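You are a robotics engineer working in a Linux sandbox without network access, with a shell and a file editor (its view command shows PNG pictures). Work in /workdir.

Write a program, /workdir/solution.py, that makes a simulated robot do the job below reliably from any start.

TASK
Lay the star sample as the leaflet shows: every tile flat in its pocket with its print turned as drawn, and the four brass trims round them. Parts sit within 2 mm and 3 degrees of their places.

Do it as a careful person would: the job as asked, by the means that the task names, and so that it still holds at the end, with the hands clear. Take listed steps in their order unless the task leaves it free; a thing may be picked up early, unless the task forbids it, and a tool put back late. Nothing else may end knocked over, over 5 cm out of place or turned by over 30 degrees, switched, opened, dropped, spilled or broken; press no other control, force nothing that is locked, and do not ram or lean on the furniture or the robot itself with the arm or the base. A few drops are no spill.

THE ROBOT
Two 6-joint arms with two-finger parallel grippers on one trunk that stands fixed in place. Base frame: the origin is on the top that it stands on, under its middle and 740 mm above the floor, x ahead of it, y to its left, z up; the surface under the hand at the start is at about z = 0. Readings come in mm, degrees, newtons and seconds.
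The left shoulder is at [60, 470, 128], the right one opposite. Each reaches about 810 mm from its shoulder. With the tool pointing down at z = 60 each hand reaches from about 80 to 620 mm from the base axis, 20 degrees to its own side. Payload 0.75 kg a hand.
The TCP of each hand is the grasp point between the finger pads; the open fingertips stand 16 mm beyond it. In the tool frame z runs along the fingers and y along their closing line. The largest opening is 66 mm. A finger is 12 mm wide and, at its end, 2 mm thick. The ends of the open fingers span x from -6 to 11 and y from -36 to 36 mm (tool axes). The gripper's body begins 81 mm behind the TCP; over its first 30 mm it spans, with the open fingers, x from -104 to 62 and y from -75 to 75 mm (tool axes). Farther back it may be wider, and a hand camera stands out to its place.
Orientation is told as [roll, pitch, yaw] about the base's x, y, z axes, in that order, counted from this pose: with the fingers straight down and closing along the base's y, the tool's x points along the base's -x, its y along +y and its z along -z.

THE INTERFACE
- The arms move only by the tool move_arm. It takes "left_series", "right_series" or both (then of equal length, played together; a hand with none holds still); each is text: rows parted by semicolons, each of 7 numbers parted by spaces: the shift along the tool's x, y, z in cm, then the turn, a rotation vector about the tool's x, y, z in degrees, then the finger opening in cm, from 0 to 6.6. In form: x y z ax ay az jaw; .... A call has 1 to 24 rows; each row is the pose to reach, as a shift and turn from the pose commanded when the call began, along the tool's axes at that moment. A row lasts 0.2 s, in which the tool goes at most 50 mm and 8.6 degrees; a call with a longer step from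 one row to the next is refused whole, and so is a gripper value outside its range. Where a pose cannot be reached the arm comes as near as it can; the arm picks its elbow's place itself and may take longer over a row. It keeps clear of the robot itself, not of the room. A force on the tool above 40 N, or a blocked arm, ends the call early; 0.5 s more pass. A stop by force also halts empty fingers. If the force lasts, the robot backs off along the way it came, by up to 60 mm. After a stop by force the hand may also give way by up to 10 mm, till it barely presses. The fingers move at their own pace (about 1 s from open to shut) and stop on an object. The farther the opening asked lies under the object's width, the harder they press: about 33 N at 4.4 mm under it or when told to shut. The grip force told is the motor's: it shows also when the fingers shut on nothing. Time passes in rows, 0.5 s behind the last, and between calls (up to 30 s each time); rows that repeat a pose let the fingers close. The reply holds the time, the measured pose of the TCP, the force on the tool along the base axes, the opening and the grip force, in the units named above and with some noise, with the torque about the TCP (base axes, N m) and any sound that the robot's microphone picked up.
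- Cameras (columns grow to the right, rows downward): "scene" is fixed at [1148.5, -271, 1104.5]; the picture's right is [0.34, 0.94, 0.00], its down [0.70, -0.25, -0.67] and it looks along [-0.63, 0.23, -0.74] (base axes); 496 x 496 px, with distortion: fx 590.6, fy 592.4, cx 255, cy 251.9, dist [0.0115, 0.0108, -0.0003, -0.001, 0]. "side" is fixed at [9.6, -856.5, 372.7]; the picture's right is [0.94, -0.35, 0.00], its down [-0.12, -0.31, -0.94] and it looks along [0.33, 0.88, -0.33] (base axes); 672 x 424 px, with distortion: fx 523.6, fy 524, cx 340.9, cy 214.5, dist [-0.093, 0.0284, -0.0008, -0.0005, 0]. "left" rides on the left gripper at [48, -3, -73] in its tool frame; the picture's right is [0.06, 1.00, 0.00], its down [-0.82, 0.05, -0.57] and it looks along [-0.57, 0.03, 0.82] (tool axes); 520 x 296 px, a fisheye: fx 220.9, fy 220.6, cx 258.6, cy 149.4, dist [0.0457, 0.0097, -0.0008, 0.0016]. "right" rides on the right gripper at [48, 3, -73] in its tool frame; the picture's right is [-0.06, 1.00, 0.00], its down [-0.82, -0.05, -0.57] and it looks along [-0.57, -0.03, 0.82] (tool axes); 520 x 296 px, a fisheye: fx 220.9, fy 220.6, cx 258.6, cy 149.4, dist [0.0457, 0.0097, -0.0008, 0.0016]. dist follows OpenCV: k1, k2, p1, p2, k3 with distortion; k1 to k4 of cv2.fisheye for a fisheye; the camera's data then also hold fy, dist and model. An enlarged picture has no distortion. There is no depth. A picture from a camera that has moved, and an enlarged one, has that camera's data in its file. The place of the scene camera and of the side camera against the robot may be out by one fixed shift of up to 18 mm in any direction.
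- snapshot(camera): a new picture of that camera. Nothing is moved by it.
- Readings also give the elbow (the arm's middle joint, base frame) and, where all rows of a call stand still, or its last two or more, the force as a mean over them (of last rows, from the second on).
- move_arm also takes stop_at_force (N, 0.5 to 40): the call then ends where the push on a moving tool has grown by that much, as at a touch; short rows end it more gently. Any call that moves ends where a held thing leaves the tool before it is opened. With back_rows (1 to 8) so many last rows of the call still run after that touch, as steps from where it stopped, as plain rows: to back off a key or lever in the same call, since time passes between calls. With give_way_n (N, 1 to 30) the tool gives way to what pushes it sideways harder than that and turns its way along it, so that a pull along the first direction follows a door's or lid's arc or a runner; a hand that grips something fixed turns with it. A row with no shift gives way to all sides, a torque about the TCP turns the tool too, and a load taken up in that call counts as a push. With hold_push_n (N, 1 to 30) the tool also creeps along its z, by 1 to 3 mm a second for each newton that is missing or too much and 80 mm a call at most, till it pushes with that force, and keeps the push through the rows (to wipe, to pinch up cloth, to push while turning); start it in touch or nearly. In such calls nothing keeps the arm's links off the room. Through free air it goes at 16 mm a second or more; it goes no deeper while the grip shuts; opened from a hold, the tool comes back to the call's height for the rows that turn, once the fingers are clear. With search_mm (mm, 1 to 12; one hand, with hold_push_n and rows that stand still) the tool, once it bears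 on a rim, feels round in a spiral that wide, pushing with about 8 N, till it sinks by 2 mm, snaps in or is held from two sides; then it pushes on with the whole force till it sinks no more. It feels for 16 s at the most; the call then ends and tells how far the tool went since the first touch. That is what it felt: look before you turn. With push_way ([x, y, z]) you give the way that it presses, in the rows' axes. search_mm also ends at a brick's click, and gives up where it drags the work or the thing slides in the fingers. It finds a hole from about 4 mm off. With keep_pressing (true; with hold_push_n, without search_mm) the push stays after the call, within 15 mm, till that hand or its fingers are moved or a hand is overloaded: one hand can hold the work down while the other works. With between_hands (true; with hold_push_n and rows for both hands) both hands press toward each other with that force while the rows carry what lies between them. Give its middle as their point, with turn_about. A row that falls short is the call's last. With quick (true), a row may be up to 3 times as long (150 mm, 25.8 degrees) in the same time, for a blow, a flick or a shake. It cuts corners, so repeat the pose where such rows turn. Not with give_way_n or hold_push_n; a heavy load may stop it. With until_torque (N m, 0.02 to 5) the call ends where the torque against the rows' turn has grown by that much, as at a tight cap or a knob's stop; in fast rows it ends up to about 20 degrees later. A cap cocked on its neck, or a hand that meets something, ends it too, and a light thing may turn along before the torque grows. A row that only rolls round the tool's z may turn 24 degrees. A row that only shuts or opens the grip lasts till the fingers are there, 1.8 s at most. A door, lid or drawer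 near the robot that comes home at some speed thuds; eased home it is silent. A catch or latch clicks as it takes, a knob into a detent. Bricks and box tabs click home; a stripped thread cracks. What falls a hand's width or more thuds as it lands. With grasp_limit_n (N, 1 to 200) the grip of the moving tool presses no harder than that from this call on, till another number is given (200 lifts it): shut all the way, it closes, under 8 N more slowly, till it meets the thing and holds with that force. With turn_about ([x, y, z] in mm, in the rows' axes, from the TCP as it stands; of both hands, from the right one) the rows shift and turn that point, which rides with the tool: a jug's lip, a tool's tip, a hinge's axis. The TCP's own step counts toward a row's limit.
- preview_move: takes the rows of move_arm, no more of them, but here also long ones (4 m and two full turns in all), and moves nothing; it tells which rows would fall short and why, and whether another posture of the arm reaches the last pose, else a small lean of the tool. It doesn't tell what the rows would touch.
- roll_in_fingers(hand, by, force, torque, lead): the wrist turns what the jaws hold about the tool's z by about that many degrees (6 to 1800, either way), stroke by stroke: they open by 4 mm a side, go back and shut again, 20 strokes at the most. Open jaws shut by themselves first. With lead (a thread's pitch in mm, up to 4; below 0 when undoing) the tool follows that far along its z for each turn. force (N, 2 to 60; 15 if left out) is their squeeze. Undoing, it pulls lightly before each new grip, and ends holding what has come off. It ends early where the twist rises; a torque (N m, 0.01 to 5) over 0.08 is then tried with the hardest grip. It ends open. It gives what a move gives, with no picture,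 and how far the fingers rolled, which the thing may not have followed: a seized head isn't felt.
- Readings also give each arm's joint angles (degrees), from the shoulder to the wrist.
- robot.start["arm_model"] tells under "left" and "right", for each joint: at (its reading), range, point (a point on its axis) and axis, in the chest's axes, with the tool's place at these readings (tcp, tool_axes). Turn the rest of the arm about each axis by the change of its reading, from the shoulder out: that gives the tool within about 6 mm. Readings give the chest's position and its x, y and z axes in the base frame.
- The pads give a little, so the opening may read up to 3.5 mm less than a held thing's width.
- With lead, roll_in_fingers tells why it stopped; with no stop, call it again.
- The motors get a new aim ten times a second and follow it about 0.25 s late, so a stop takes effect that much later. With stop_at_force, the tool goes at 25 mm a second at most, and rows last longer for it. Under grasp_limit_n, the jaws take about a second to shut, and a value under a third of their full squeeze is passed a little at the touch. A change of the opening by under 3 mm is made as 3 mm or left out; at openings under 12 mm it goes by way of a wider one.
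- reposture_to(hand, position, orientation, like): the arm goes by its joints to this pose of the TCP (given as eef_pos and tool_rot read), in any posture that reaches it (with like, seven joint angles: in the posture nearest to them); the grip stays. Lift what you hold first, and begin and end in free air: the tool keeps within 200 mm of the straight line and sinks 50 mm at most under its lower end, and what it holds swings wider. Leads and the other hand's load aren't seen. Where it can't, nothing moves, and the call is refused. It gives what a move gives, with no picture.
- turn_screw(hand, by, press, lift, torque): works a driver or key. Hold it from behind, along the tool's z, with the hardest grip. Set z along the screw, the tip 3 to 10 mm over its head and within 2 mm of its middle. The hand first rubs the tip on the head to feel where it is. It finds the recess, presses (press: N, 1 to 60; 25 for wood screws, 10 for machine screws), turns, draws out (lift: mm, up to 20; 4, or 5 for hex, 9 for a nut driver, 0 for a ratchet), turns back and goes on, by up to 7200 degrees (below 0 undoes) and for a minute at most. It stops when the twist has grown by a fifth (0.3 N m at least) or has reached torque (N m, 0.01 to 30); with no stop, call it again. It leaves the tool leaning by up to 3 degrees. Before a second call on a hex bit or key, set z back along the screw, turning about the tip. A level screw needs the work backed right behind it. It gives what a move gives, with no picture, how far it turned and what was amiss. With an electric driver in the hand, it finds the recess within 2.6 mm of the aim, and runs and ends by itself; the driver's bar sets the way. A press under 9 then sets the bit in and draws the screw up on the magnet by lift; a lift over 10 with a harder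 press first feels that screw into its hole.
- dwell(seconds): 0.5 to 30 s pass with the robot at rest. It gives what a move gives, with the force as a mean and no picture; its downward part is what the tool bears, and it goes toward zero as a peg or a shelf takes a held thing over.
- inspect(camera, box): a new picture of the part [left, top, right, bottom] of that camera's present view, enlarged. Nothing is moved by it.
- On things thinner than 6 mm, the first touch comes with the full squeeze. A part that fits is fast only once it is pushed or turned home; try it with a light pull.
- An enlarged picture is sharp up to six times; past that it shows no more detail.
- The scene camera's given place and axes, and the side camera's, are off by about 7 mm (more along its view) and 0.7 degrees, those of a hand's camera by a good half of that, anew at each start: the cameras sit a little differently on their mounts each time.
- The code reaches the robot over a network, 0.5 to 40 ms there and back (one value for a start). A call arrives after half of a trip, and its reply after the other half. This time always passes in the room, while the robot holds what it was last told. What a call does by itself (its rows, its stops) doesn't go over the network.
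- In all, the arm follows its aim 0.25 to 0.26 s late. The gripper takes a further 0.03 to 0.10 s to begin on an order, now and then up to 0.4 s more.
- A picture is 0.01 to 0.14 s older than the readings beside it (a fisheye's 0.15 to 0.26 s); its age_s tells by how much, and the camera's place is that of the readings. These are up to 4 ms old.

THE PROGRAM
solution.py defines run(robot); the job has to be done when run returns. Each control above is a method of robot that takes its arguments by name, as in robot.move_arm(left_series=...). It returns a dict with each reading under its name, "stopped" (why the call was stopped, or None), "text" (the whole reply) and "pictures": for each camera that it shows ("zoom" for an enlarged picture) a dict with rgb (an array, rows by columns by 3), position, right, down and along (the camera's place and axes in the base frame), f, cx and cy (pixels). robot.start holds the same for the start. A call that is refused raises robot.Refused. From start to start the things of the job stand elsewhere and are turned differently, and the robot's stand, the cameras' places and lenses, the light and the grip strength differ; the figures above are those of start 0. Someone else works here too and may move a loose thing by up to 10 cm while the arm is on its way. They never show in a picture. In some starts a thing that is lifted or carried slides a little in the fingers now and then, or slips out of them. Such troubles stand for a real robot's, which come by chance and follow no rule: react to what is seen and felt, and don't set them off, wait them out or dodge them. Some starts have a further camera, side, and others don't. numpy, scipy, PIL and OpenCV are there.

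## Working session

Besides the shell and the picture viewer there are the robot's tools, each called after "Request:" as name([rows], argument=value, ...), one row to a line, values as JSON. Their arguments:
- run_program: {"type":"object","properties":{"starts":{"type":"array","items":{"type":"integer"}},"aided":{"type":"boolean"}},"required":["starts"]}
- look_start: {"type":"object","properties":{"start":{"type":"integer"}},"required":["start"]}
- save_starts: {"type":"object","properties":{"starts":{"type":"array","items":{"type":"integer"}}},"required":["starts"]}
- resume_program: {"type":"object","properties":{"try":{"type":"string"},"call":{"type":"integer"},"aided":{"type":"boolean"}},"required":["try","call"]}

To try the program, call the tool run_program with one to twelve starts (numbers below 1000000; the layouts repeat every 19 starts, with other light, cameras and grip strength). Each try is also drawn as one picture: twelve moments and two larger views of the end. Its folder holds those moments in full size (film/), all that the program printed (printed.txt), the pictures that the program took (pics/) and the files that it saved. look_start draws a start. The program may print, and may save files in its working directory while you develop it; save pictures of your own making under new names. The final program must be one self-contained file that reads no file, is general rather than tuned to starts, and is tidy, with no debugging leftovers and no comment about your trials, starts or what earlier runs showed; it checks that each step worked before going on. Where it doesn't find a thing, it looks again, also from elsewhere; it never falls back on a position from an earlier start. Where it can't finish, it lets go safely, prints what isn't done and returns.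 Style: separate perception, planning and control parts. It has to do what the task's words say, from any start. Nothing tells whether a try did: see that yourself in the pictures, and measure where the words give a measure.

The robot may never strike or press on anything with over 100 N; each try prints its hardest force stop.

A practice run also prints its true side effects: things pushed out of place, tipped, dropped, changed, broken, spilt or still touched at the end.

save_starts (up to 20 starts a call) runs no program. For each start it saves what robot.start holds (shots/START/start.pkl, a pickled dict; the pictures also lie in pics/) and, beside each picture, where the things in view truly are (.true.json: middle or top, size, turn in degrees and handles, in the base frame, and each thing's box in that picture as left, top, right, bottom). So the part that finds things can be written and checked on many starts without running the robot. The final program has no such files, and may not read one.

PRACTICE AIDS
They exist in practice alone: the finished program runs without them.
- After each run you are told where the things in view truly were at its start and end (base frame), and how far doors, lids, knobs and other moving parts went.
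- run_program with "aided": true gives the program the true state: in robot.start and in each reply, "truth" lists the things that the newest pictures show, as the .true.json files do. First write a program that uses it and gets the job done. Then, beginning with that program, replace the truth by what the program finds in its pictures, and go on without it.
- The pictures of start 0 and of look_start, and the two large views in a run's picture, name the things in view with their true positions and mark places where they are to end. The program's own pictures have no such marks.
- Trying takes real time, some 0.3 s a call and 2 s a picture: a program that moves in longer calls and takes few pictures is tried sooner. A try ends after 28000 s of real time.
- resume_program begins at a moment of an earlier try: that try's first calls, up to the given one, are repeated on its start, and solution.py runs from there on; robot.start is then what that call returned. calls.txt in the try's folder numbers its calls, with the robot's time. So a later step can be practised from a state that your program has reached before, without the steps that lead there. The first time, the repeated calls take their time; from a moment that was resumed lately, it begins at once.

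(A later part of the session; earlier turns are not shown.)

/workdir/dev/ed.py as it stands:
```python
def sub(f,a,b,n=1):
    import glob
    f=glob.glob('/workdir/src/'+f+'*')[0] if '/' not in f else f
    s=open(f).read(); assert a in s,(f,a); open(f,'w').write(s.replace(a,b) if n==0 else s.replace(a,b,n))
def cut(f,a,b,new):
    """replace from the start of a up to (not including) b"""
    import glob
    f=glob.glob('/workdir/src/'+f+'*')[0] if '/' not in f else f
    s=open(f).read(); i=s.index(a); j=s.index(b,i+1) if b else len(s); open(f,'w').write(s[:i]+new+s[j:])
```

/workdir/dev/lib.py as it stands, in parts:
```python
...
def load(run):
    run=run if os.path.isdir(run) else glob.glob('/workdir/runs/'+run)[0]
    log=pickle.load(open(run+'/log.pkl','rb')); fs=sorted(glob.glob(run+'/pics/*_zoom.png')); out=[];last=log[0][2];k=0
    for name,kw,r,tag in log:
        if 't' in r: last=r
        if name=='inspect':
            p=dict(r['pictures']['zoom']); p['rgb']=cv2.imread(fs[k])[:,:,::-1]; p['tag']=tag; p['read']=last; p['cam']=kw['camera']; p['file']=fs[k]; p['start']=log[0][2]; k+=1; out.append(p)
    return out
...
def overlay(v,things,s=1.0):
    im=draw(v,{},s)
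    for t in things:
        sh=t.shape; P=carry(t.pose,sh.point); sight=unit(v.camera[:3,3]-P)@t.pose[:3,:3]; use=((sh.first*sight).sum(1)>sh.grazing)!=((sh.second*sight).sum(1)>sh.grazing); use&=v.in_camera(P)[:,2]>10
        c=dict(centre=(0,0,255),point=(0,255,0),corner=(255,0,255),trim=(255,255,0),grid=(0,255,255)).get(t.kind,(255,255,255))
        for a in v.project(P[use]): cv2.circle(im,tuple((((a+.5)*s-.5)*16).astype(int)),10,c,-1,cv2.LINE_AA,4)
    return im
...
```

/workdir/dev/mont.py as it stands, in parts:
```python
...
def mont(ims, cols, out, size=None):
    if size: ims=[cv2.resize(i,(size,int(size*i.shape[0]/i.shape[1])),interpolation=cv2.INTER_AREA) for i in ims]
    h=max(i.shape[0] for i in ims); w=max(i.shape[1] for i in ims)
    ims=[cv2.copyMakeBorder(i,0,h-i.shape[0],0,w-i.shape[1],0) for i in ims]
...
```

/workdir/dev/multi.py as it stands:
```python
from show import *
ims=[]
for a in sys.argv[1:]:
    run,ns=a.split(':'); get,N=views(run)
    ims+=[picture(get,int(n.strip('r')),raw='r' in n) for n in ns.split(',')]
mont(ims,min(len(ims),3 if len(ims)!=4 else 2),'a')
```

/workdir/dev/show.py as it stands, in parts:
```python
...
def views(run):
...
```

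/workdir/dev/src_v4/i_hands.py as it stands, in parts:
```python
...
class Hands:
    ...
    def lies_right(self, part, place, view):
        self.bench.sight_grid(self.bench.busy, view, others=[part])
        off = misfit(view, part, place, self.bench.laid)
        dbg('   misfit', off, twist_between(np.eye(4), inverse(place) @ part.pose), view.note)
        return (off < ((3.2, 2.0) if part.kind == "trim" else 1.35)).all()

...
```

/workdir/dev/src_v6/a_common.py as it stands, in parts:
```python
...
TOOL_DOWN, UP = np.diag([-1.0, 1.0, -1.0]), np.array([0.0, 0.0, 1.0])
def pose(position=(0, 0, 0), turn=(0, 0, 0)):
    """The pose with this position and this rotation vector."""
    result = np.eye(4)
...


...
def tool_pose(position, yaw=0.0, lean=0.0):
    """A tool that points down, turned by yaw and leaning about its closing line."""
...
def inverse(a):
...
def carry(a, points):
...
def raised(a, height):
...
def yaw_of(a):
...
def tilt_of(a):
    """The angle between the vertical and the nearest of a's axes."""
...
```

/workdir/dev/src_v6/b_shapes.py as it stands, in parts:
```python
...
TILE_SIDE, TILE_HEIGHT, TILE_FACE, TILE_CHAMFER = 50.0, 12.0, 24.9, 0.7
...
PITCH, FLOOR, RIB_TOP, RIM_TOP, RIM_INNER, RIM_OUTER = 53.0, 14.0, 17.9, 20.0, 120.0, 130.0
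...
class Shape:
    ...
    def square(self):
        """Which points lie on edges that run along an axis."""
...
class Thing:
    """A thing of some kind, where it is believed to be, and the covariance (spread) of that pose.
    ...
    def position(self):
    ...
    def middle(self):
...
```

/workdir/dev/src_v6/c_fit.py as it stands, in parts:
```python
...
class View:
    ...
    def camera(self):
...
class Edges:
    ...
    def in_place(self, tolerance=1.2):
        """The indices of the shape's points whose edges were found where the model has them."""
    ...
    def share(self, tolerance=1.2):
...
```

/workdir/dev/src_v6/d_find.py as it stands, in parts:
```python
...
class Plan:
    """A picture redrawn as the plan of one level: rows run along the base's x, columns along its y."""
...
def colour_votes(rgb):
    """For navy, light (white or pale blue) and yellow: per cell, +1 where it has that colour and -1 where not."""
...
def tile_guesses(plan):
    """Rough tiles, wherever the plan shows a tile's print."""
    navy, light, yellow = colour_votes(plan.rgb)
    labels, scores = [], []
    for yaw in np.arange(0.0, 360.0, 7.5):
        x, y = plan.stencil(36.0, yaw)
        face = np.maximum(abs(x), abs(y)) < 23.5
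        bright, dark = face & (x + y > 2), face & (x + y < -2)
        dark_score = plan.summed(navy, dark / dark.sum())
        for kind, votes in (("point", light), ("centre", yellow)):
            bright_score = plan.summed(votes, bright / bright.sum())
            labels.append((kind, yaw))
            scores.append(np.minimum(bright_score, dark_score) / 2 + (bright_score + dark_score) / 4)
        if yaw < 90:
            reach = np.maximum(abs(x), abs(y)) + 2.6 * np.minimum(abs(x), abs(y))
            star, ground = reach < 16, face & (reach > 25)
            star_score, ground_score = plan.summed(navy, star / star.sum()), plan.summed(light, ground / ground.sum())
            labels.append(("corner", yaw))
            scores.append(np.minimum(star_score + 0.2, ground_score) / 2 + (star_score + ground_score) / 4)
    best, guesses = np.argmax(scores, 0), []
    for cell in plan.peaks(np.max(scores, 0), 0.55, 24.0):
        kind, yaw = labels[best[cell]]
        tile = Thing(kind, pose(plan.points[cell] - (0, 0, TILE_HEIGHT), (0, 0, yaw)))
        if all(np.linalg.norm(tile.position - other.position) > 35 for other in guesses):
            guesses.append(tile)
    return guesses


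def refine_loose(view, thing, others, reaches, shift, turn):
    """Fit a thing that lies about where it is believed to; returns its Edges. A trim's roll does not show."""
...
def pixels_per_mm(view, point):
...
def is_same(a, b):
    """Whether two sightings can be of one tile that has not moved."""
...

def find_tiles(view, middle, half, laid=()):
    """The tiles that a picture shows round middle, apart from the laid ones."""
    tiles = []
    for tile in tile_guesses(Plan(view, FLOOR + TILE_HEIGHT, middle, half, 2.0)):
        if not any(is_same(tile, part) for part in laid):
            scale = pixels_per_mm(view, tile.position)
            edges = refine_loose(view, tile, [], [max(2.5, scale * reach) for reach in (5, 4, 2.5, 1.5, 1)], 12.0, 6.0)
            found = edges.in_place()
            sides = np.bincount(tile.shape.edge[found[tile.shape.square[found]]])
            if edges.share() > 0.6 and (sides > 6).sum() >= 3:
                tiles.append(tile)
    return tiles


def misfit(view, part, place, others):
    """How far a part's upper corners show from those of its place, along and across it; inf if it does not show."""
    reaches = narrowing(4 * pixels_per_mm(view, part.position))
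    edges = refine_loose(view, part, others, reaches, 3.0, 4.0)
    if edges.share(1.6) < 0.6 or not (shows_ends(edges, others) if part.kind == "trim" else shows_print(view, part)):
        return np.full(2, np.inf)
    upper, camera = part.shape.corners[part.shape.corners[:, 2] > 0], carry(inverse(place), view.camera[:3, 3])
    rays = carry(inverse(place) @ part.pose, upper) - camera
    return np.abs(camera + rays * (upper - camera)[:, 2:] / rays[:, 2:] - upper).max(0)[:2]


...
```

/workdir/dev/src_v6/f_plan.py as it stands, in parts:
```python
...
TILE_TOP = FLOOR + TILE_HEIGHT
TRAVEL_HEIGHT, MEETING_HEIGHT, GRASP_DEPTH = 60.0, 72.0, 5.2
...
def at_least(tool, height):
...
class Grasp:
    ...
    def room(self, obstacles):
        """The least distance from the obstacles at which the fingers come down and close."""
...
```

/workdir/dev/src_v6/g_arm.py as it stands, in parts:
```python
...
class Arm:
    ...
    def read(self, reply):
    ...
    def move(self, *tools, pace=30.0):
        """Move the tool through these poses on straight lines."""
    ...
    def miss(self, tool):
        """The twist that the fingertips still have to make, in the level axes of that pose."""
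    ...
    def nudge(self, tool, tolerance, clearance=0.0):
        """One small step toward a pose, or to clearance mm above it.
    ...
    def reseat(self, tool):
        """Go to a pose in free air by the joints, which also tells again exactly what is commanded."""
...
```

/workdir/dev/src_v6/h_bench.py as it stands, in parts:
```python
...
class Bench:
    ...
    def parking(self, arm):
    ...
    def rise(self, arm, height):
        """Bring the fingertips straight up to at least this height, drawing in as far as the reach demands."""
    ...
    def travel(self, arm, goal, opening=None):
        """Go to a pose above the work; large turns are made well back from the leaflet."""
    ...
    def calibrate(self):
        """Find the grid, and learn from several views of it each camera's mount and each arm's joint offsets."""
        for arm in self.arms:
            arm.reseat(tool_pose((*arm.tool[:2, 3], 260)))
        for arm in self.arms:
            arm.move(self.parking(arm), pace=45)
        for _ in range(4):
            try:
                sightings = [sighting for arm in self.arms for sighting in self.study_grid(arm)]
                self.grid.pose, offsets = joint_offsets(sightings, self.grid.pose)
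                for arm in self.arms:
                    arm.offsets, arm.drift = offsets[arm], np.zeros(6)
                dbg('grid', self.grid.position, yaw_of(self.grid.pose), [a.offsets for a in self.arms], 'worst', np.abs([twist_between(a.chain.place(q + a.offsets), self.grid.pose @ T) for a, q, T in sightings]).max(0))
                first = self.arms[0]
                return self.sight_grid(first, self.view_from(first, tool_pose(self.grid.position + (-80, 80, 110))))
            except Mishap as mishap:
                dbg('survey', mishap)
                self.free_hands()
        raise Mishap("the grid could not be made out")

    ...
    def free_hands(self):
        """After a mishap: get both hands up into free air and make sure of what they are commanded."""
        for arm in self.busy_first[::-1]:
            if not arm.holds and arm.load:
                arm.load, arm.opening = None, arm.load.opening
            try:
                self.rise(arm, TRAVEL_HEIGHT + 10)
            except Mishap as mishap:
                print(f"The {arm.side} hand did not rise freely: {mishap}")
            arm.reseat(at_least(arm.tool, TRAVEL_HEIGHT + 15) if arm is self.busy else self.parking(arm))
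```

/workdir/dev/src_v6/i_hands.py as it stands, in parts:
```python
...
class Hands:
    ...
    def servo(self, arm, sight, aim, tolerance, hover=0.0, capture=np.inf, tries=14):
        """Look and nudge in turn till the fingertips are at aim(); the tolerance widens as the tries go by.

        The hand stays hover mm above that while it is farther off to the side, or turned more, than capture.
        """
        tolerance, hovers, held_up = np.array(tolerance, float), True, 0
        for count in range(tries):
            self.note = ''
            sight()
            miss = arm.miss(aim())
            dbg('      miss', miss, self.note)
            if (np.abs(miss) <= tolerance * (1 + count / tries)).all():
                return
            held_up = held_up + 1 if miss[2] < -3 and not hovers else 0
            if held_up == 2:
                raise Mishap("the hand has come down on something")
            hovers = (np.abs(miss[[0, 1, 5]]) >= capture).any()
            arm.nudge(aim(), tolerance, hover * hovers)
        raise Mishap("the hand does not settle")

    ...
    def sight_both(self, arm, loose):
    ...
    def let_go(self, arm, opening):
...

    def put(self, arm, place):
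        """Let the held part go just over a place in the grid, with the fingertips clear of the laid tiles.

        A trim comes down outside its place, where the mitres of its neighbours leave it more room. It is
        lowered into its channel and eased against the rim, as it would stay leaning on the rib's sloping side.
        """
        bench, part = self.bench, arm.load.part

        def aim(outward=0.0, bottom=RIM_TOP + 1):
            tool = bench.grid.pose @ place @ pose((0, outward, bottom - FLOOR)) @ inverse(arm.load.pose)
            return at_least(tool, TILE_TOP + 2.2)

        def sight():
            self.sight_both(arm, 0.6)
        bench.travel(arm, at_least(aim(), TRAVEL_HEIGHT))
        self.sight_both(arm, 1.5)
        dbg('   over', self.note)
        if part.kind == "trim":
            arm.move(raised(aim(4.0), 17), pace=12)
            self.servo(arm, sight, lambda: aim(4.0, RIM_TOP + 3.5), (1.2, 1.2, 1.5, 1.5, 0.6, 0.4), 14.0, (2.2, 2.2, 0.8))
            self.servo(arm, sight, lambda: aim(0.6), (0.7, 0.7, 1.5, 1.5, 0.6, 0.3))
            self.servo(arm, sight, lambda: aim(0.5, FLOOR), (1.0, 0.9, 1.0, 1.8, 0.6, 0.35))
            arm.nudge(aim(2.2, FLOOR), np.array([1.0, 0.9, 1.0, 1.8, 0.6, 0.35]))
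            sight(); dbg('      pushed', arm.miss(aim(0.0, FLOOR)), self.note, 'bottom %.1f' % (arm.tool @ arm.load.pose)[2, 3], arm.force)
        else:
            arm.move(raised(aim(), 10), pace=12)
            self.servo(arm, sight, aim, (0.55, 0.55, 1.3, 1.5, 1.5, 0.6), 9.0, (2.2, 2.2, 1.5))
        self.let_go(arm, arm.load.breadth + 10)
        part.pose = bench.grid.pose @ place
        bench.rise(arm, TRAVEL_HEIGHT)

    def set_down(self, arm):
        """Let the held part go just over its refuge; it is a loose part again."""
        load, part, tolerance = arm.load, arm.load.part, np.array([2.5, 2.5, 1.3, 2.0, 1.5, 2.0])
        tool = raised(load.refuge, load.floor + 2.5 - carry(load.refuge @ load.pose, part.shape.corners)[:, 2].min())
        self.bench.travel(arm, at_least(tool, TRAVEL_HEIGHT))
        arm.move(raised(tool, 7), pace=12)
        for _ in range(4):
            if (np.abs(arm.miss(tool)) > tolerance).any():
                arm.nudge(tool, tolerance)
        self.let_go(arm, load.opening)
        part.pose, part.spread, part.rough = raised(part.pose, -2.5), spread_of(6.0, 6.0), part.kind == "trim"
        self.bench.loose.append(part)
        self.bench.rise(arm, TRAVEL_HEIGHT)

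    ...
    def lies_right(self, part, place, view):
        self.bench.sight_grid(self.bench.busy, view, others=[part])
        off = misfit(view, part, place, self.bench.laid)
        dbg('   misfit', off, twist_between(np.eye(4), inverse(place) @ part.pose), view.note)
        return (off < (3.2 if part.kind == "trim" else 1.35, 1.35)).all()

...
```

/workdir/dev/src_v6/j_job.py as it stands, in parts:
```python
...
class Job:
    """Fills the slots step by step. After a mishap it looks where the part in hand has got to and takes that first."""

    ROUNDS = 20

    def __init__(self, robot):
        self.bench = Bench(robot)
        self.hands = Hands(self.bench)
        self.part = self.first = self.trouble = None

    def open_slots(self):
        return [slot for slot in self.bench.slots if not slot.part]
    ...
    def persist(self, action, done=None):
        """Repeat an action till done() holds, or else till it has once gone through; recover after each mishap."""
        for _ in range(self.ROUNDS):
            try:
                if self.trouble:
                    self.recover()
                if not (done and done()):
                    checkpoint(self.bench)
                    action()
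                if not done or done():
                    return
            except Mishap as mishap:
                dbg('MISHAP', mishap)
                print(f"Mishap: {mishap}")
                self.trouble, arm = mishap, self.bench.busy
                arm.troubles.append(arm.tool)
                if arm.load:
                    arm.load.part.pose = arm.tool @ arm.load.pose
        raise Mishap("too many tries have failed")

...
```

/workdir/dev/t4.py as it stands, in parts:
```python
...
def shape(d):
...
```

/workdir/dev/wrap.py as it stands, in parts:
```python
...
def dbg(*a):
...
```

```bash
cd /workdir/dev; python3 - <<'E'
from ed import *
sub('h_','''        for arm in self.arms:
            arm.reseat(tool_pose((*arm.tool[:2, 3], 260)))
        for arm in self.arms:
            arm.move(self.parking(arm), pace=45)
        for _ in range(4):
            try:
''','''        for _ in range(4):
            try:
                self.free_hands()
''')
sub('h_','''                dbg('survey', mishap)
                self.free_hands()
''','''                print(f"Mishap: {mishap}")
''')
sub('h_','"""After a mishap: get both','"""At the start and after a mishap: get both')
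sub('i_','if held_up == 2:','if held_up == 3:')
cut('i_','''    def put(self, arm, place):''','    def set_down','''    def put(self, arm, place):
        """Let the held part go just over a place in the grid, with the fingertips clear of the laid tiles."""
        bench, part = self.bench, arm.load.part

        def aim(outward=0.0, bottom=RIM_TOP + 1):
            tool = bench.grid.pose @ place @ pose((0, outward, bottom - FLOOR)) @ inverse(arm.load.pose)
            return at_least(tool, TILE_TOP + 2.2)

        def sight(loose=0.6):
            self.sight_both(arm, loose)
        bench.travel(arm, at_least(aim(), TRAVEL_HEIGHT))
        sight(1.5)
        dbg('   over', self.note)
        if part.kind == "trim":
            self.lower_trim(arm, sight, aim)
        else:
            arm.move(raised(aim(), 10), pace=12)
            self.servo(arm, sight, aim, (0.55, 0.55, 1.3, 1.5, 1.5, 0.6), 9.0, (2.2, 2.2, 1.5))
        self.let_go(arm, arm.load.breadth + 10)
        part.pose = bench.grid.pose @ place
        bench.rise(arm, TRAVEL_HEIGHT)

    def lower_trim(self, arm, sight, aim):
        """Bring the held trim down into its channel, anew if it catches on the rib or the rim.

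        It comes down outside its place, where the mitres of its neighbours leave it more room. In the channel it
        is eased against the rim, as it would stay leaning on the rib's sloping side.
        """
        arm.move(raised(aim(4.0), 17), pace=12)
        self.servo(arm, sight, lambda: aim(4.0, RIM_TOP + 3.5), (1.2, 1.2, 1.5, 1.5, 0.6, 0.4), 14.0, (2.2, 2.2, 0.8))
        for _ in range(3):
            self.servo(arm, sight, lambda: aim(0.7), (0.7, 0.7, 1.5, 1.5, 0.6, 0.3))
            for outward in (0.7, 0.7, 2.2):
                arm.nudge(aim(outward, FLOOR), np.array([1.0, 0.9, 1.0, 1.8, 0.6, 0.35]))
                sight()
                dbg('      pushed', arm.miss(aim(0.0, FLOOR)), self.note, 'bottom %.1f' % (arm.tool @ arm.load.pose)[2, 3], arm.force)
            if arm.miss(aim(0.0, FLOOR))[2] > -1.6:
                return

''')
sub('i_','''        return (off < (3.2 if part.kind == "trim" else 1.35, 1.35)).all()''','''        return (off < ((3.2, 2.0) if part.kind == "trim" else 1.35)).all()''')
sub('j_','ROUNDS = 20','ROUNDS = 30')
E
python3 multi.py 028_start39:r160,r161,r181,r182,r183,r184; grep -n -E "p1(5[5-9]|6[0-9]|8[0-5]) " ../runs/028_start39/dbg.txt | cut -c1-200 | head -40
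```

```text
182:[381 p155 t523]    misfit [1.04 0.88] [-0.73 -0.22  0.81 -0.14 -0.59 -0.18] grid 0.90 [-0.15 -0.05  0.15  0.02]
183:[381 p155 t523] right the corner tile of step 5 at (-80, -79) mm from the grid's middle from [ 375.98 -189.32   14.87] yaw 0 lean 0 gap 7.0 shift 0 slot yaw 6
184:[385 p156 t532]    above part 1.00 seen [ 0.55  1.51 -3.8  -1.16 -0.27 -0.08] -> [ 0.39  1.73 -3.56] z 11.3 tilt 0.1
185:[387 p157 t535]       miss [ -0.45   0.32 -10.41   0.2   -0.06   0.24] part 0.91 seen [-0.97  0.56 -0.62 -1.37  0.02 -0.2 ] -> [-0.85  0.71 -0.71] z 10.5 tilt 0.2
186:[389 p158 t537]       miss [ 0.27  0.27  0.44  0.66 -0.7  -0.29] part 0.84 seen [ 0.19 -0.47  0.31 -1.28  0.53 -0.33] -> [ 0.29 -0.25  0.25] z 10.8 tilt 0.2
187:[390 p158 t538]    gripped 48.9 [ 1.92  0.   22.43] [0.27 0.5  0.37 0.4  0.38 0.6 ] [-1.1 -2.2 -0.7]
188:[392 p159 t540]    lifted held 0.93 seen [-0.09 -0.23  0.64 -0.05 -0.36  0.14] -> [ 0.12 -0.22  0.28 -0.08]
189:[393 p159 t543] MISHAP stopped in row 8 (right hand): the held thing left the tool; the commanded pose is now the measured one
190:[400 p161 t555] FOUND None
191:[420 p169 t601] right the corner tile of step 5 at (-80, 80) mm from the grid's middle from [ 377.55 -267.33   12.56] yaw 90 lean 18 gap 7.0 shift 0 slot yaw -84
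205:[447 p180 t641]    misfit [0.5  0.53] [-0.05 -0.09 -0.58 -1.05  0.2   0.77] grid 0.89 [0.45 0.41 0.88 0.16]
206:[447 p180 t641] right the corner tile of step 5 at (79, -80) mm from the grid's middle from [ 307.05 -130.99   12.77] yaw 90 lean 10 gap 7.0 shift 0 slot yaw -84
207:[450 p181 t649] lost part 0.37 [-3.44  2.18 -1.33 -0.28 -0.5   2.44]
208:[450 p181 t649] MISHAP a corner part is not where it was
209:[456 p183 t658] FOUND None
```

View /workdir/view/a.png

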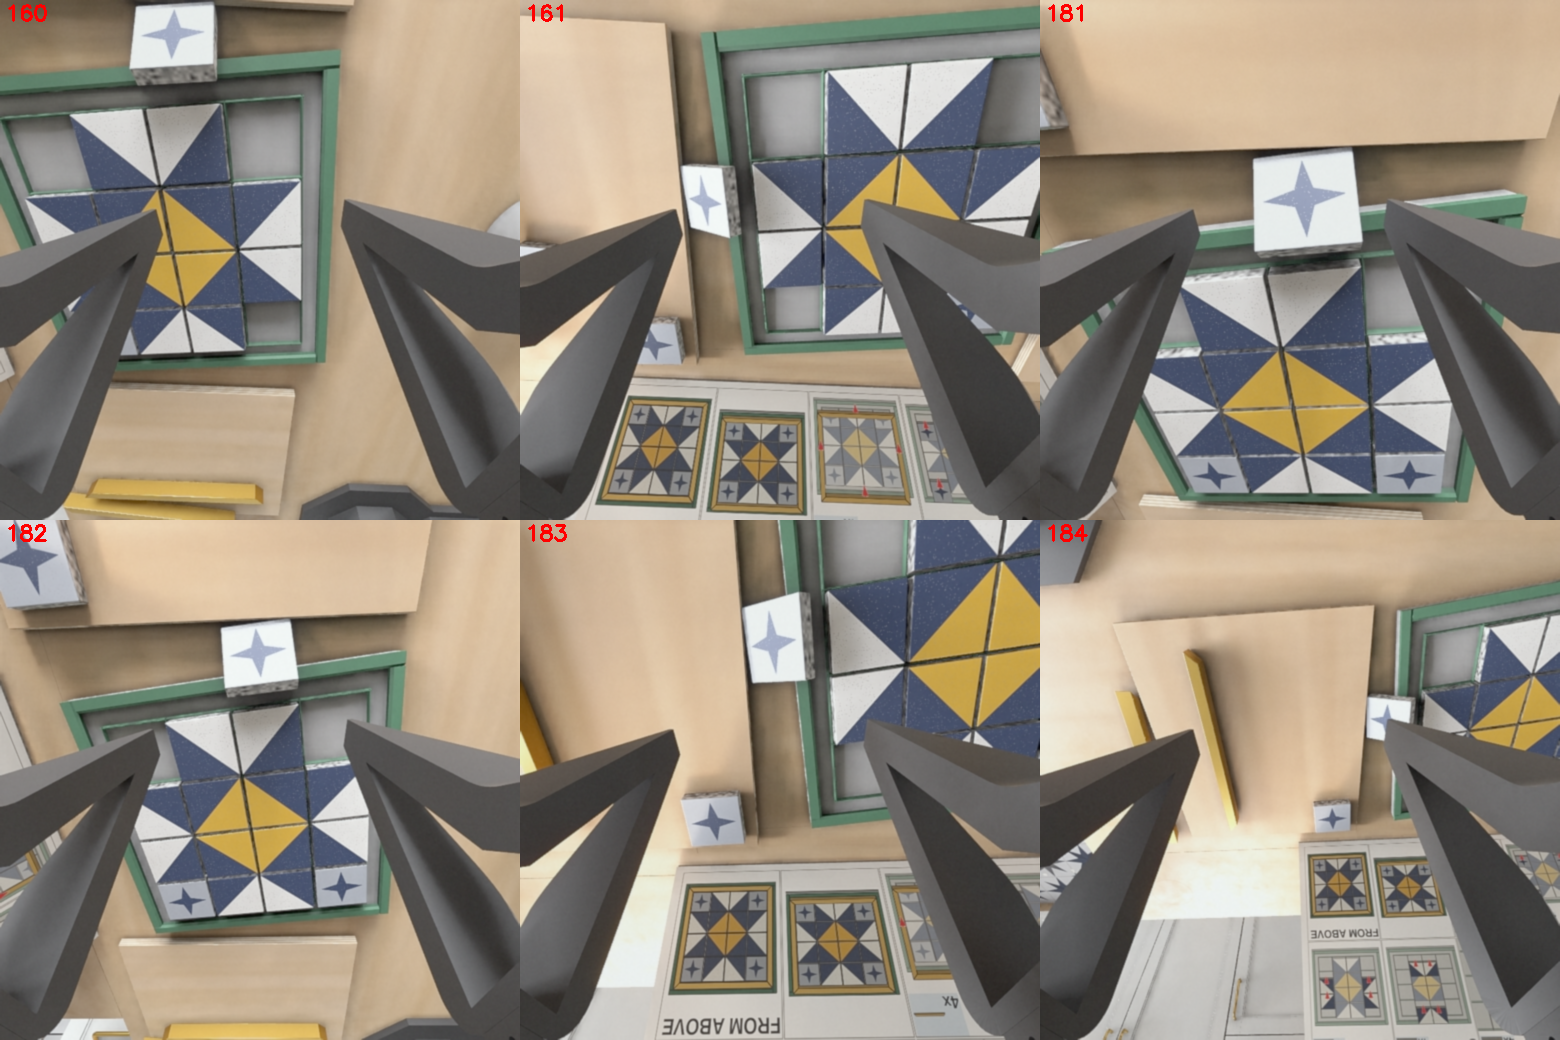

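```bash
cd /workdir/dev; python3 - <<'E'
from ed import *
cut('d_','def find_tiles(','def misfit(','''def fit_tile(view, guess):
    """The tile that a guess stands for, or None. If it does not plainly lie flat, it may lean any way."""
    reaches = [max(2.5, pixels_per_mm(view, guess.position) * reach) for reach in (5, 4, 2.5, 1.5, 1)]
    top, fits = guess.pose @ pose(TILE_HEIGHT * UP), []
    for tilt, way in [(0, 0), *itertools.product((20, 40), np.radians(range(0, 360, 45)))]:
        tile = Thing(guess.kind, top @ pose(turn=(tilt * np.cos(way), tilt * np.sin(way), 0)) @ pose(-TILE_HEIGHT * UP))
        edges = refine_loose(view, tile, [], reaches, 12.0, 6.0)
        found = edges.in_place()
        sides = (np.bincount(tile.shape.edge[found[tile.shape.square[found]]]) > 6).sum()
        fit_tile.log.append((tilt, round(np.degrees(way)), round(edges.share(), 2), round(edges.share(0.6), 2), sides, round(tilt_of(tile.pose)), round(tile.bottom)))
        if not tilt and edges.share() > 0.85 and sides >= 3:
            return tile
        if edges.share() > (0.75 if tilt else 0.6) and sides >= 3:
            fits.append((edges.share() + edges.share(0.6) - 0.2 * bool(tilt), tile))
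    return max(fits, key=lambda each: each[0])[1] if fits else None
fit_tile.log = []


def find_tiles(view, middle, half, laid=()):
    """The tiles that a picture shows round middle, apart from the laid ones."""
    guesses = tile_guesses(Plan(view, FLOOR + TILE_HEIGHT, middle, half, 2.0))
    tiles = [fit_tile(view, guess) for guess in guesses if not any(is_same(guess, part) for part in laid)]
    return [tile for tile in tiles if tile]


''')
E
cat > t22.py <<'E'
from show import *
get,N=views('028_start39'); ims=[]
for n in (160,161,181,182,183,184):
    v,f=get(n); g=[x for x in f if x['things'][0][0]=='grid']
    if g: v.tool=g[-1]['tool']
    else: v.tool=f[0]['before']
    mid=np.array([307,-131,20.]); plan=Plan(v,26,mid,80,2.0); G=[t for t in tile_guesses(plan) if np.linalg.norm(t.position[:2]-mid[:2])<40]
    print(n,[(t.kind,t.position,round(yaw_of(t.pose))) for t in G]); T=[]
    for t in G:
        fit_tile.log=[]; t0=time.time(); r=fit_tile(v,t); print('  ',time.time()-t0,fit_tile.log)
        if r: print('  ->',r.middle,r.pose[:3,2],round(tilt_of(r.pose)),'bottom',r.bottom); T.append(r)
    ims.append(overlay(v,T))
mont(ims,3,'a')
E
python3 t22.py; grep -i -A25 "end" ../runs/028_start39/*.txt | grep -i corner | tail -5
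```

```text
160 []
161 []
181 [('corner', array([ 303., -129.,   14.]), 0)]
   0.306318998336792 [(0, 0, np.float64(0.42), np.float64(0.28), np.int64(1), 1, 13), (20, 0, np.float64(0.54), np.float64(0.49), np.int64(1), 21, -3), (20, 45, np.float64(0.43), np.float64(0.33), np.int64(1), 20, -3), (20, 90, np.float64(0.27), np.float64(0.18), np.int64(0), 19, 9), (20, 135, np.float64(0.28), np.float64(0.18), np.int64(0), 19, 3), (20, 180, np.float64(0.31), np.float64(0.27), np.int64(0), 20, 4), (20, 225, np.float64(0.3), np.float64(0.28), np.int64(0), 19, 1), (20, 270, np.float64(0.4), np.float64(0.32), np.int64(0), 20, 4), (20, 315, np.float64(0.43), np.float64(0.33), np.int64(1), 20, -2), (40, 0, np.float64(0.9), np.float64(0.83), np.int64(4), 41, -1), (40, 45, np.float64(0.26), np.float64(0.17), np.int64(0), 39, -3), (40, 90, np.float64(0.19), np.float64(0.14), np.int64(0), 39, 3), (40, 135, np.float64(0.21), np.float64(0.14), np.int64(0), 38, -3), (40, 180, np.float64(0.39), np.float64(0.31), np.int64(0), 38, 6), (40, 225, np.float64(0.17), np.float64(0.14), np.int64(0), 38, -11), (40, 270, np.float64(0.31), np.float64(0.18), np.int64(0), 38, 2), (40, 315, np.float64(0.3), np.float64(0.18), np.int64(1), 39, -9)]
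  -> [ 302.16 -125.13   19.85] [ 0.04 -0.65  0.76] 41 bottom -1.392548545124093
182 []
183 []
184 []
```

```bash
cd /workdir/dev; cat > t23.py <<'E'
from show import *
get,N=views('028_start39'); ims=[]
pk=Plan.peaks
for n in (160,161,181,182,183,184):
    v,f=get(n); g=[x for x in f if x['things'][0][0]=='grid']
    if g: v.tool=g[-1]['tool']
    else: v.tool=f[0]['before']
    mid=np.array([307,-131,20.]); plan=Plan(v,26,mid,200,2.0)
    def peaks(self,score,least,apart):
        c=pk(self,score,0.25,apart); print(n,v.camera[:3,3],[(tuple(self.points[k][:2].astype(int).tolist()),round(float(score[k]),2)) for k in c if score[k]<0.7 or np.linalg.norm(self.points[k][:2]-mid[:2])<25]); return c
    Plan.peaks=peaks
    t0=time.time(); G=[t for t in tile_guesses(plan) if np.linalg.norm(t.position[:2]-mid[:2])<25]; print('  guess time',time.time()-t0)
    T=[]
    for t in G:
        fit_tile.log=[]; r=fit_tile(v,t); print('  ',t.kind,t.position,round(yaw_of(t.pose)),sorted([tuple(map(float,x)) for x in fit_tile.log],key=lambda x:-x[2])[:3])
        if r: print('  ->',r.middle,r.pose[:3,2],round(tilt_of(r.pose)),'bottom',r.bottom); T.append(r)
    a,b,c=colour_votes(plan.rgb); im=(np.stack([a,b,c],-1)*127+128).astype(np.uint8)*plan.seen[...,None]
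    ims.append(cv2.resize(im,None,fx=2.5,fy=2.5,interpolation=cv2.INTER_NEAREST))
mont(ims,3,'a')
E
python3 t23.py
```

```text
160 [246.22 -77.08 241.16] [((325, 55), 0.42), ((303, -129), 0.28)]
  guess time 0.33311963081359863
   corner [ 303. -129.   14.] 0 [(40.0, 0.0, 0.86, 0.85, 3.0, 40.0, -1.0), (20.0, 0.0, 0.36, 0.18, 1.0, 20.0, 6.0), (20.0, 315.0, 0.34, 0.27, 1.0, 20.0, 3.0)]
  -> [ 302.27 -124.88   20.02] [ 0.05 -0.65  0.76] 40 bottom -1.032043641819616
161 [251.34 -72.86 241.46] [((287, -11), 0.66), ((445, -185), 0.53)]
  guess time 0.30605387687683105
181 [ 295.13 -159.    161.52] [((303, -129), 0.82)]
  guess time 0.30513978004455566
   corner [ 303. -129.   14.] 0 [(40.0, 0.0, 0.9, 0.83, 4.0, 41.0, -1.0), (20.0, 0.0, 0.54, 0.49, 1.0, 21.0, -3.0), (20.0, 45.0, 0.43, 0.33, 1.0, 20.0, -3.0)]
  -> [ 302.16 -125.13   19.85] [ 0.04 -0.65  0.76] 41 bottom -1.392548545124093
182 [ 301.27 -129.12  242.71] [((303, -127), 0.45)]
  guess time 0.30287981033325195
   corner [ 303. -127.   14.] 0 [(40.0, 0.0, 0.97, 0.93, 4.0, 40.0, -1.0), (20.0, 180.0, 0.54, 0.41, 1.0, 23.0, -4.0), (20.0, 0.0, 0.45, 0.26, 2.0, 21.0, 2.0)]
  -> [ 303.72 -123.86   20.3 ] [ 0.05 -0.64  0.76] 40 bottom -0.6379383424085496
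183 [ 308.5  -125.23  240.83] [((347, -61), 0.69), ((303, -131), 0.43), ((285, 35), 0.34)]
  guess time 0.3018765449523926
   corner [ 303. -131.   14.] 0 [(40.0, 0.0, 0.96, 0.85, 4.0, 40.0, -1.0), (20.0, 180.0, 0.53, 0.43, 1.0, 24.0, -6.0), (20.0, 0.0, 0.41, 0.26, 1.0, 21.0, 3.0)]
  -> [ 303.67 -127.05   19.99] [ 0.05 -0.64  0.76] 40 bottom -0.8240724547316649
184 [ 174.64 -221.85  325.81] [((335, 51), 0.42), ((285, 37), 0.39), ((303, -131), 0.33)]
  guess time 0.2960929870605469
   corner [ 303. -131.   14.] 0 [(40.0, 0.0, 0.72, 0.67, 2.0, 41.0, -2.0), (20.0, 0.0, 0.47, 0.43, 1.0, 21.0, 1.0), (20.0, 225.0, 0.44, 0.41, 1.0, 18.0, 7.0)]
```

View /workdir/view/a.png

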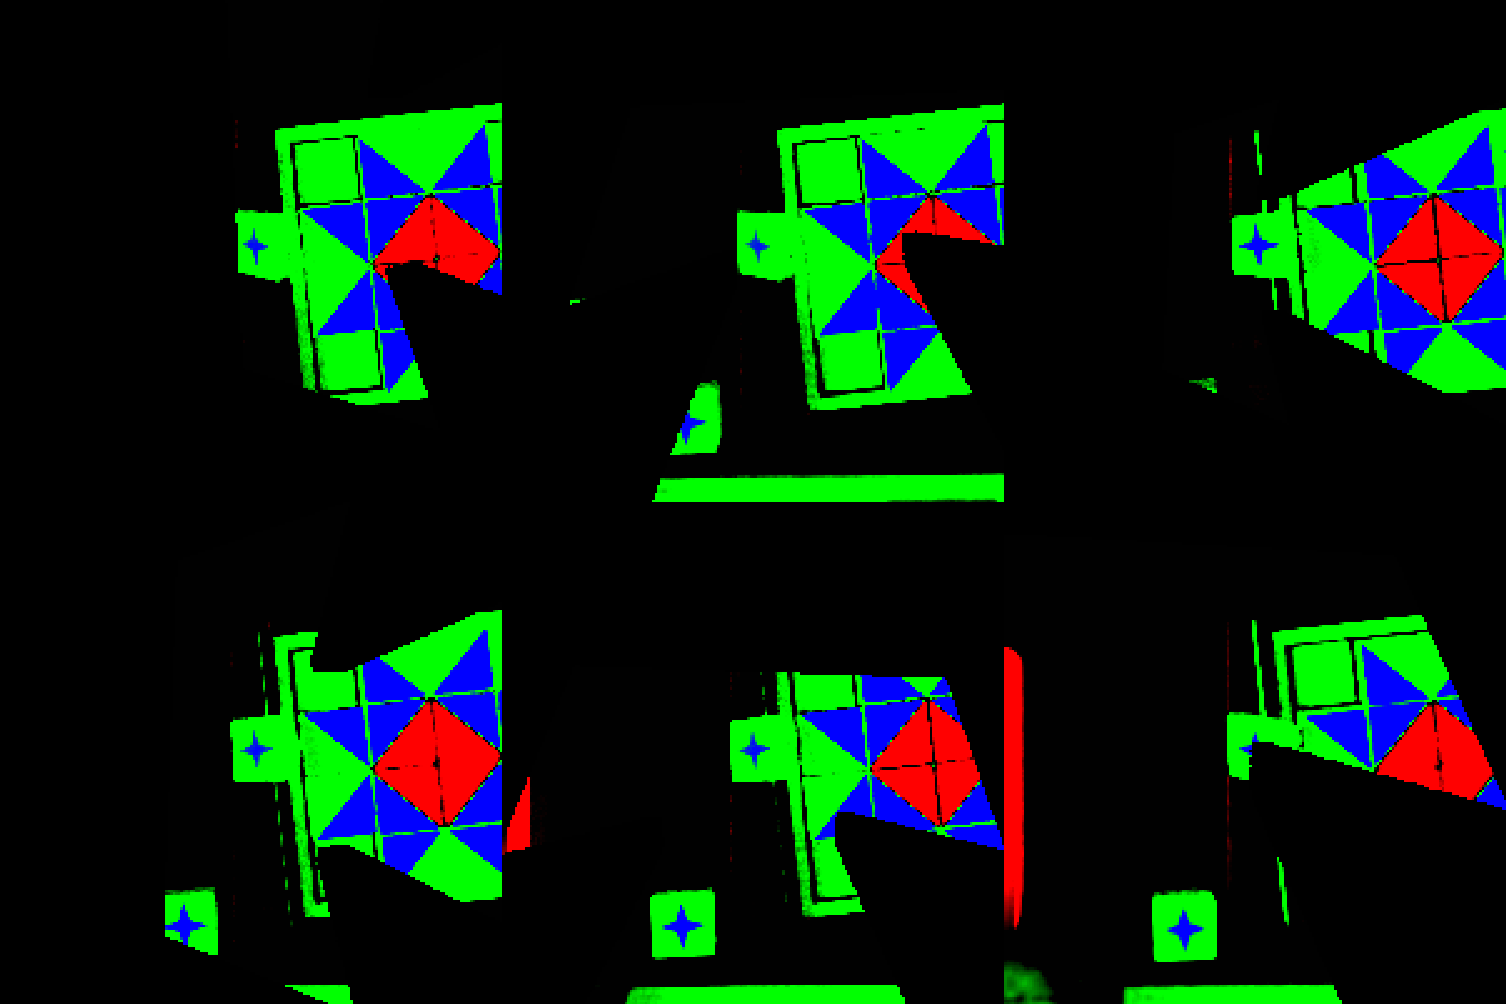

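```bash
cd /workdir/dev; cat > t24.py <<'E'
from show import *
get,N=views('028_start39')
for n in (160,181,182,183):
    v,f=get(n); g=[x for x in f if x['things'][0][0]=='grid']; v.tool=g[-1]['tool'] if g else f[0]['before']
    top=pose((303,-129,26)); reaches = [max(2.5, pixels_per_mm(v, top[:3,3]) * reach) for reach in (5, 4, 2.5, 1.5, 1)]
    for turn in (6.0,15.0):
        print(n,turn)
        for tilt in (20,30,40,50):
            out=[]
            for way in np.radians((-45,-22,0,22,45)):
                tile = Thing('corner', top @ pose(turn=(tilt * np.cos(way), tilt * np.sin(way), 0)) @ pose(-TILE_HEIGHT * UP))
                e=refine_loose(v,tile,[],reaches,12.0,turn); out.append('%.2f/%2.0f'%(e.share(),tilt_of(tile.pose)))
            print('   ',tilt,*out)
E
python3 t24.py
```

```text
160 6.0
    20 0.34/20 0.40/21 0.37/20 0.29/22 0.18/21
    30 0.25/30 0.37/31 0.82/38 0.37/30 0.26/28
    40 0.20/38 0.37/38 0.86/40 0.78/38 0.14/37
    50 0.11/50 0.28/47 0.91/41 0.29/46 0.11/47
160 15.0
    20 0.87/40 0.93/39 0.89/39 0.86/38 1.00/39
    30 0.31/27 0.99/39 0.99/39 0.88/39 0.27/28
    40 0.28/37 0.86/41 0.86/41 0.96/39 0.28/29
    50 0.29/42 0.86/41 0.85/41 0.87/41 0.35/43
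181 6.0
    20 0.43/20 0.44/19 0.54/21 0.51/20 0.43/20
    30 0.39/29 0.45/29 0.71/36 0.52/28 0.42/27
    40 0.27/39 0.46/39 0.90/41 0.51/39 0.26/39
    50 0.21/49 0.29/46 0.84/43 0.36/45 0.27/50
181 15.0
    20 0.44/16 0.92/39 0.92/39 0.92/39 0.45/20
    30 0.37/23 0.92/40 0.92/40 0.92/40 0.47/24
    40 0.37/32 0.91/41 0.87/41 0.92/41 0.41/28
    50 0.28/42 0.84/41 0.83/42 0.83/42 0.30/44
182 6.0
    20 0.27/21 0.38/20 0.44/21 0.42/20 0.27/21
    30 0.29/31 0.41/29 0.93/38 0.38/29 0.27/31
    40 0.30/38 0.42/39 0.97/40 0.97/40 0.21/39
    50 0.17/49 0.37/43 0.83/43 0.39/47 0.23/49
182 15.0
    20 0.97/39 0.97/39 0.97/39 0.97/39 0.97/39
    30 0.98/39 0.98/40 0.98/40 0.97/40 0.97/39
    40 0.97/40 0.97/40 0.97/40 0.97/40 0.97/40
    50 0.27/43 0.97/41 0.89/42 0.90/42 0.97/40
183 6.0
    20 0.29/19 0.33/20 0.41/21 0.34/20 0.24/20
    30 0.23/31 0.43/30 0.94/38 0.37/29 0.28/31
    40 0.23/37 0.46/38 0.96/40 0.96/40 0.14/40
    50 0.14/49 0.30/44 0.85/42 0.43/46 0.35/50
183 15.0
    20 0.96/39 0.96/39 0.96/39 0.96/39 0.98/39
    30 0.98/39 0.98/39 0.98/40 0.98/40 0.98/39
    40 0.96/39 0.99/40 0.96/40 0.96/40 0.98/40
    50 0.26/36 0.96/41 0.96/41 0.96/41 0.41/48
```

```bash
cd /workdir/dev; python3 - <<'E'
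from ed import *
cut('d_','def fit_tile(','def misfit(','''def fit_tile(view, guess):
    """The tile that a guess stands for, or None. If it does not plainly lie flat, it may lean any way."""
    reaches = [max(2.5, pixels_per_mm(view, guess.position) * reach) for reach in (5, 4, 2.5, 1.5, 1)]
    top, fits = guess.pose @ pose(TILE_HEIGHT * UP), []
    for tilt, way in [(0, 0), *((30, way) for way in range(0, 360, 45))]:
        tile = Thing(guess.kind, top @ pose(turn=carry(pose(turn=way * UP), (tilt, 0, 0))) @ pose(-TILE_HEIGHT * UP))
        edges = refine_loose(view, tile, [], reaches, 12.0, 15.0 if tilt else 6.0)
        found = edges.in_place()
        sides = (np.bincount(tile.shape.edge[found[tile.shape.square[found]]]) > 6).sum()
        if sides >= 3 and edges.share() > (0.75 if tilt else 0.6) and -8 < tile.bottom < 45:
            fits.append((edges.share() + edges.share(0.6) - 0.2 * bool(tilt), tile))
            if not tilt and edges.share() > 0.85:
                break
    return max(fits, key=lambda each: each[0])[1] if fits else None


def find_tiles(view, middle, half, laid=()):
    """The tiles that a picture shows round middle, apart from the laid ones."""
    tiles = []
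    for guess in tile_guesses(Plan(view, FLOOR + TILE_HEIGHT, middle, half, 2.0)):
        tile = None if any(is_same(guess, part) for part in laid) else fit_tile(view, guess)
        if tile and not any(is_same(tile, part) for part in (*laid, *tiles)):
            tiles.append(tile)
    return tiles


''')
sub('d_','np.max(scores, 0), 0.55, 24.0','np.max(scores, 0), 0.27, 24.0')
E
cat > t18.py <<'E'
# find_tiles on all views in which it was used, old against new
from show import *
old={}
for f in sorted(glob.glob('/workdir/dev/src_v6/[a-d]_*.py')): exec(open(f).read(),old)
for run in sorted(r for a in sys.argv[1:] for r in glob.glob('/workdir/runs/'+a)):
    get,N=views(run); F=pickle.load(open(run+'/fits.pkl','rb')); S=pickle.load(open(run+'/states.pkl','rb'))
    log=pickle.load(open(run+'/log.pkl','rb')); calls=[i for i,x in enumerate(log) if x[0]=='inspect']
    for x in F:
        if not x['things'] and x['tool'][2,3]>125 and x['n']>8:
            n=x['n']; v,f=get(n); g=[y for y in f if y['things'][0][0]=='grid']; v.tool=g[-1]['tool'] if g else x['tool']
            if v.size[1]!=v.size[0] or abs(v.focus-get(9)[0].focus)>1: continue
            ks=[k for k in S if k<=calls[n]]; d=pickle.loads(S[max(ks)]) if ks else dict(laid=[])
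            laid=[Thing(y[0],y[1]) for y in d['laid'] if y]
            if len(laid)>16: continue
            mid=carry(v.camera,(0,-100,240)); t0=time.time(); a=find_tiles(v,mid,240,laid); t1=time.time(); b=old['find_tiles'](v,mid,240,laid); t2=time.time()
            def only(A,B): return [(t.kind,t.middle.round().tolist(),round(tilt_of(t.pose))) for t in A if not any(is_same(t,u) and np.linalg.norm(t.position-u.position)<2 for u in B)]
            if only(a,b) or only(b,a): print(os.path.basename(run),n,len(a),len(b),'%.1f %.1f s'%(t1-t0,t2-t1),'new',only(a,b),'old',only(b,a),flush=True)
E
(timeout 560 python3 t18.py '028_*' > /tmp/a.txt 2>&1 &  timeout 560 python3 t18.py '027_*' '025_*' > /tmp/b.txt 2>&1; wait); cat /tmp/a.txt /tmp/b.txt | cut -c1-260
```

```text
028_start28 9 8 7 1.1 0.9 s new [('centre', [462.0, 336.0, 20.0], 1)] old []
028_start30 14 5 4 1.0 0.9 s new [('point', [304.0, -194.0, 20.0], 1)] old []
028_start30 114 4 3 0.9 0.9 s new [('corner', [377.0, -272.0, 20.0], 0)] old []
Traceback (most recent call last):
  File "/workdir/dev/t18.py", line 6, in <module>
    get,N=views(run); F=pickle.load(open(run+'/fits.pkl','rb')); S=pickle.load(open(run+'/states.pkl','rb'))
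                                                                               ~~~~^^^^^^^^^^^^^^^^^^^^^^^^
FileNotFoundError: [Errno 2] No such file or directory: '/workdir/runs/028_start36/states.pkl'
025_start27 181 1 0 1.0 0.8 s new [('corner', [272.0, -87.0, 17.0], 44)] old []
027_start34 74 5 4 1.5 0.9 s new [('point', [244.0, -139.0, 18.0], 1)] old []
```

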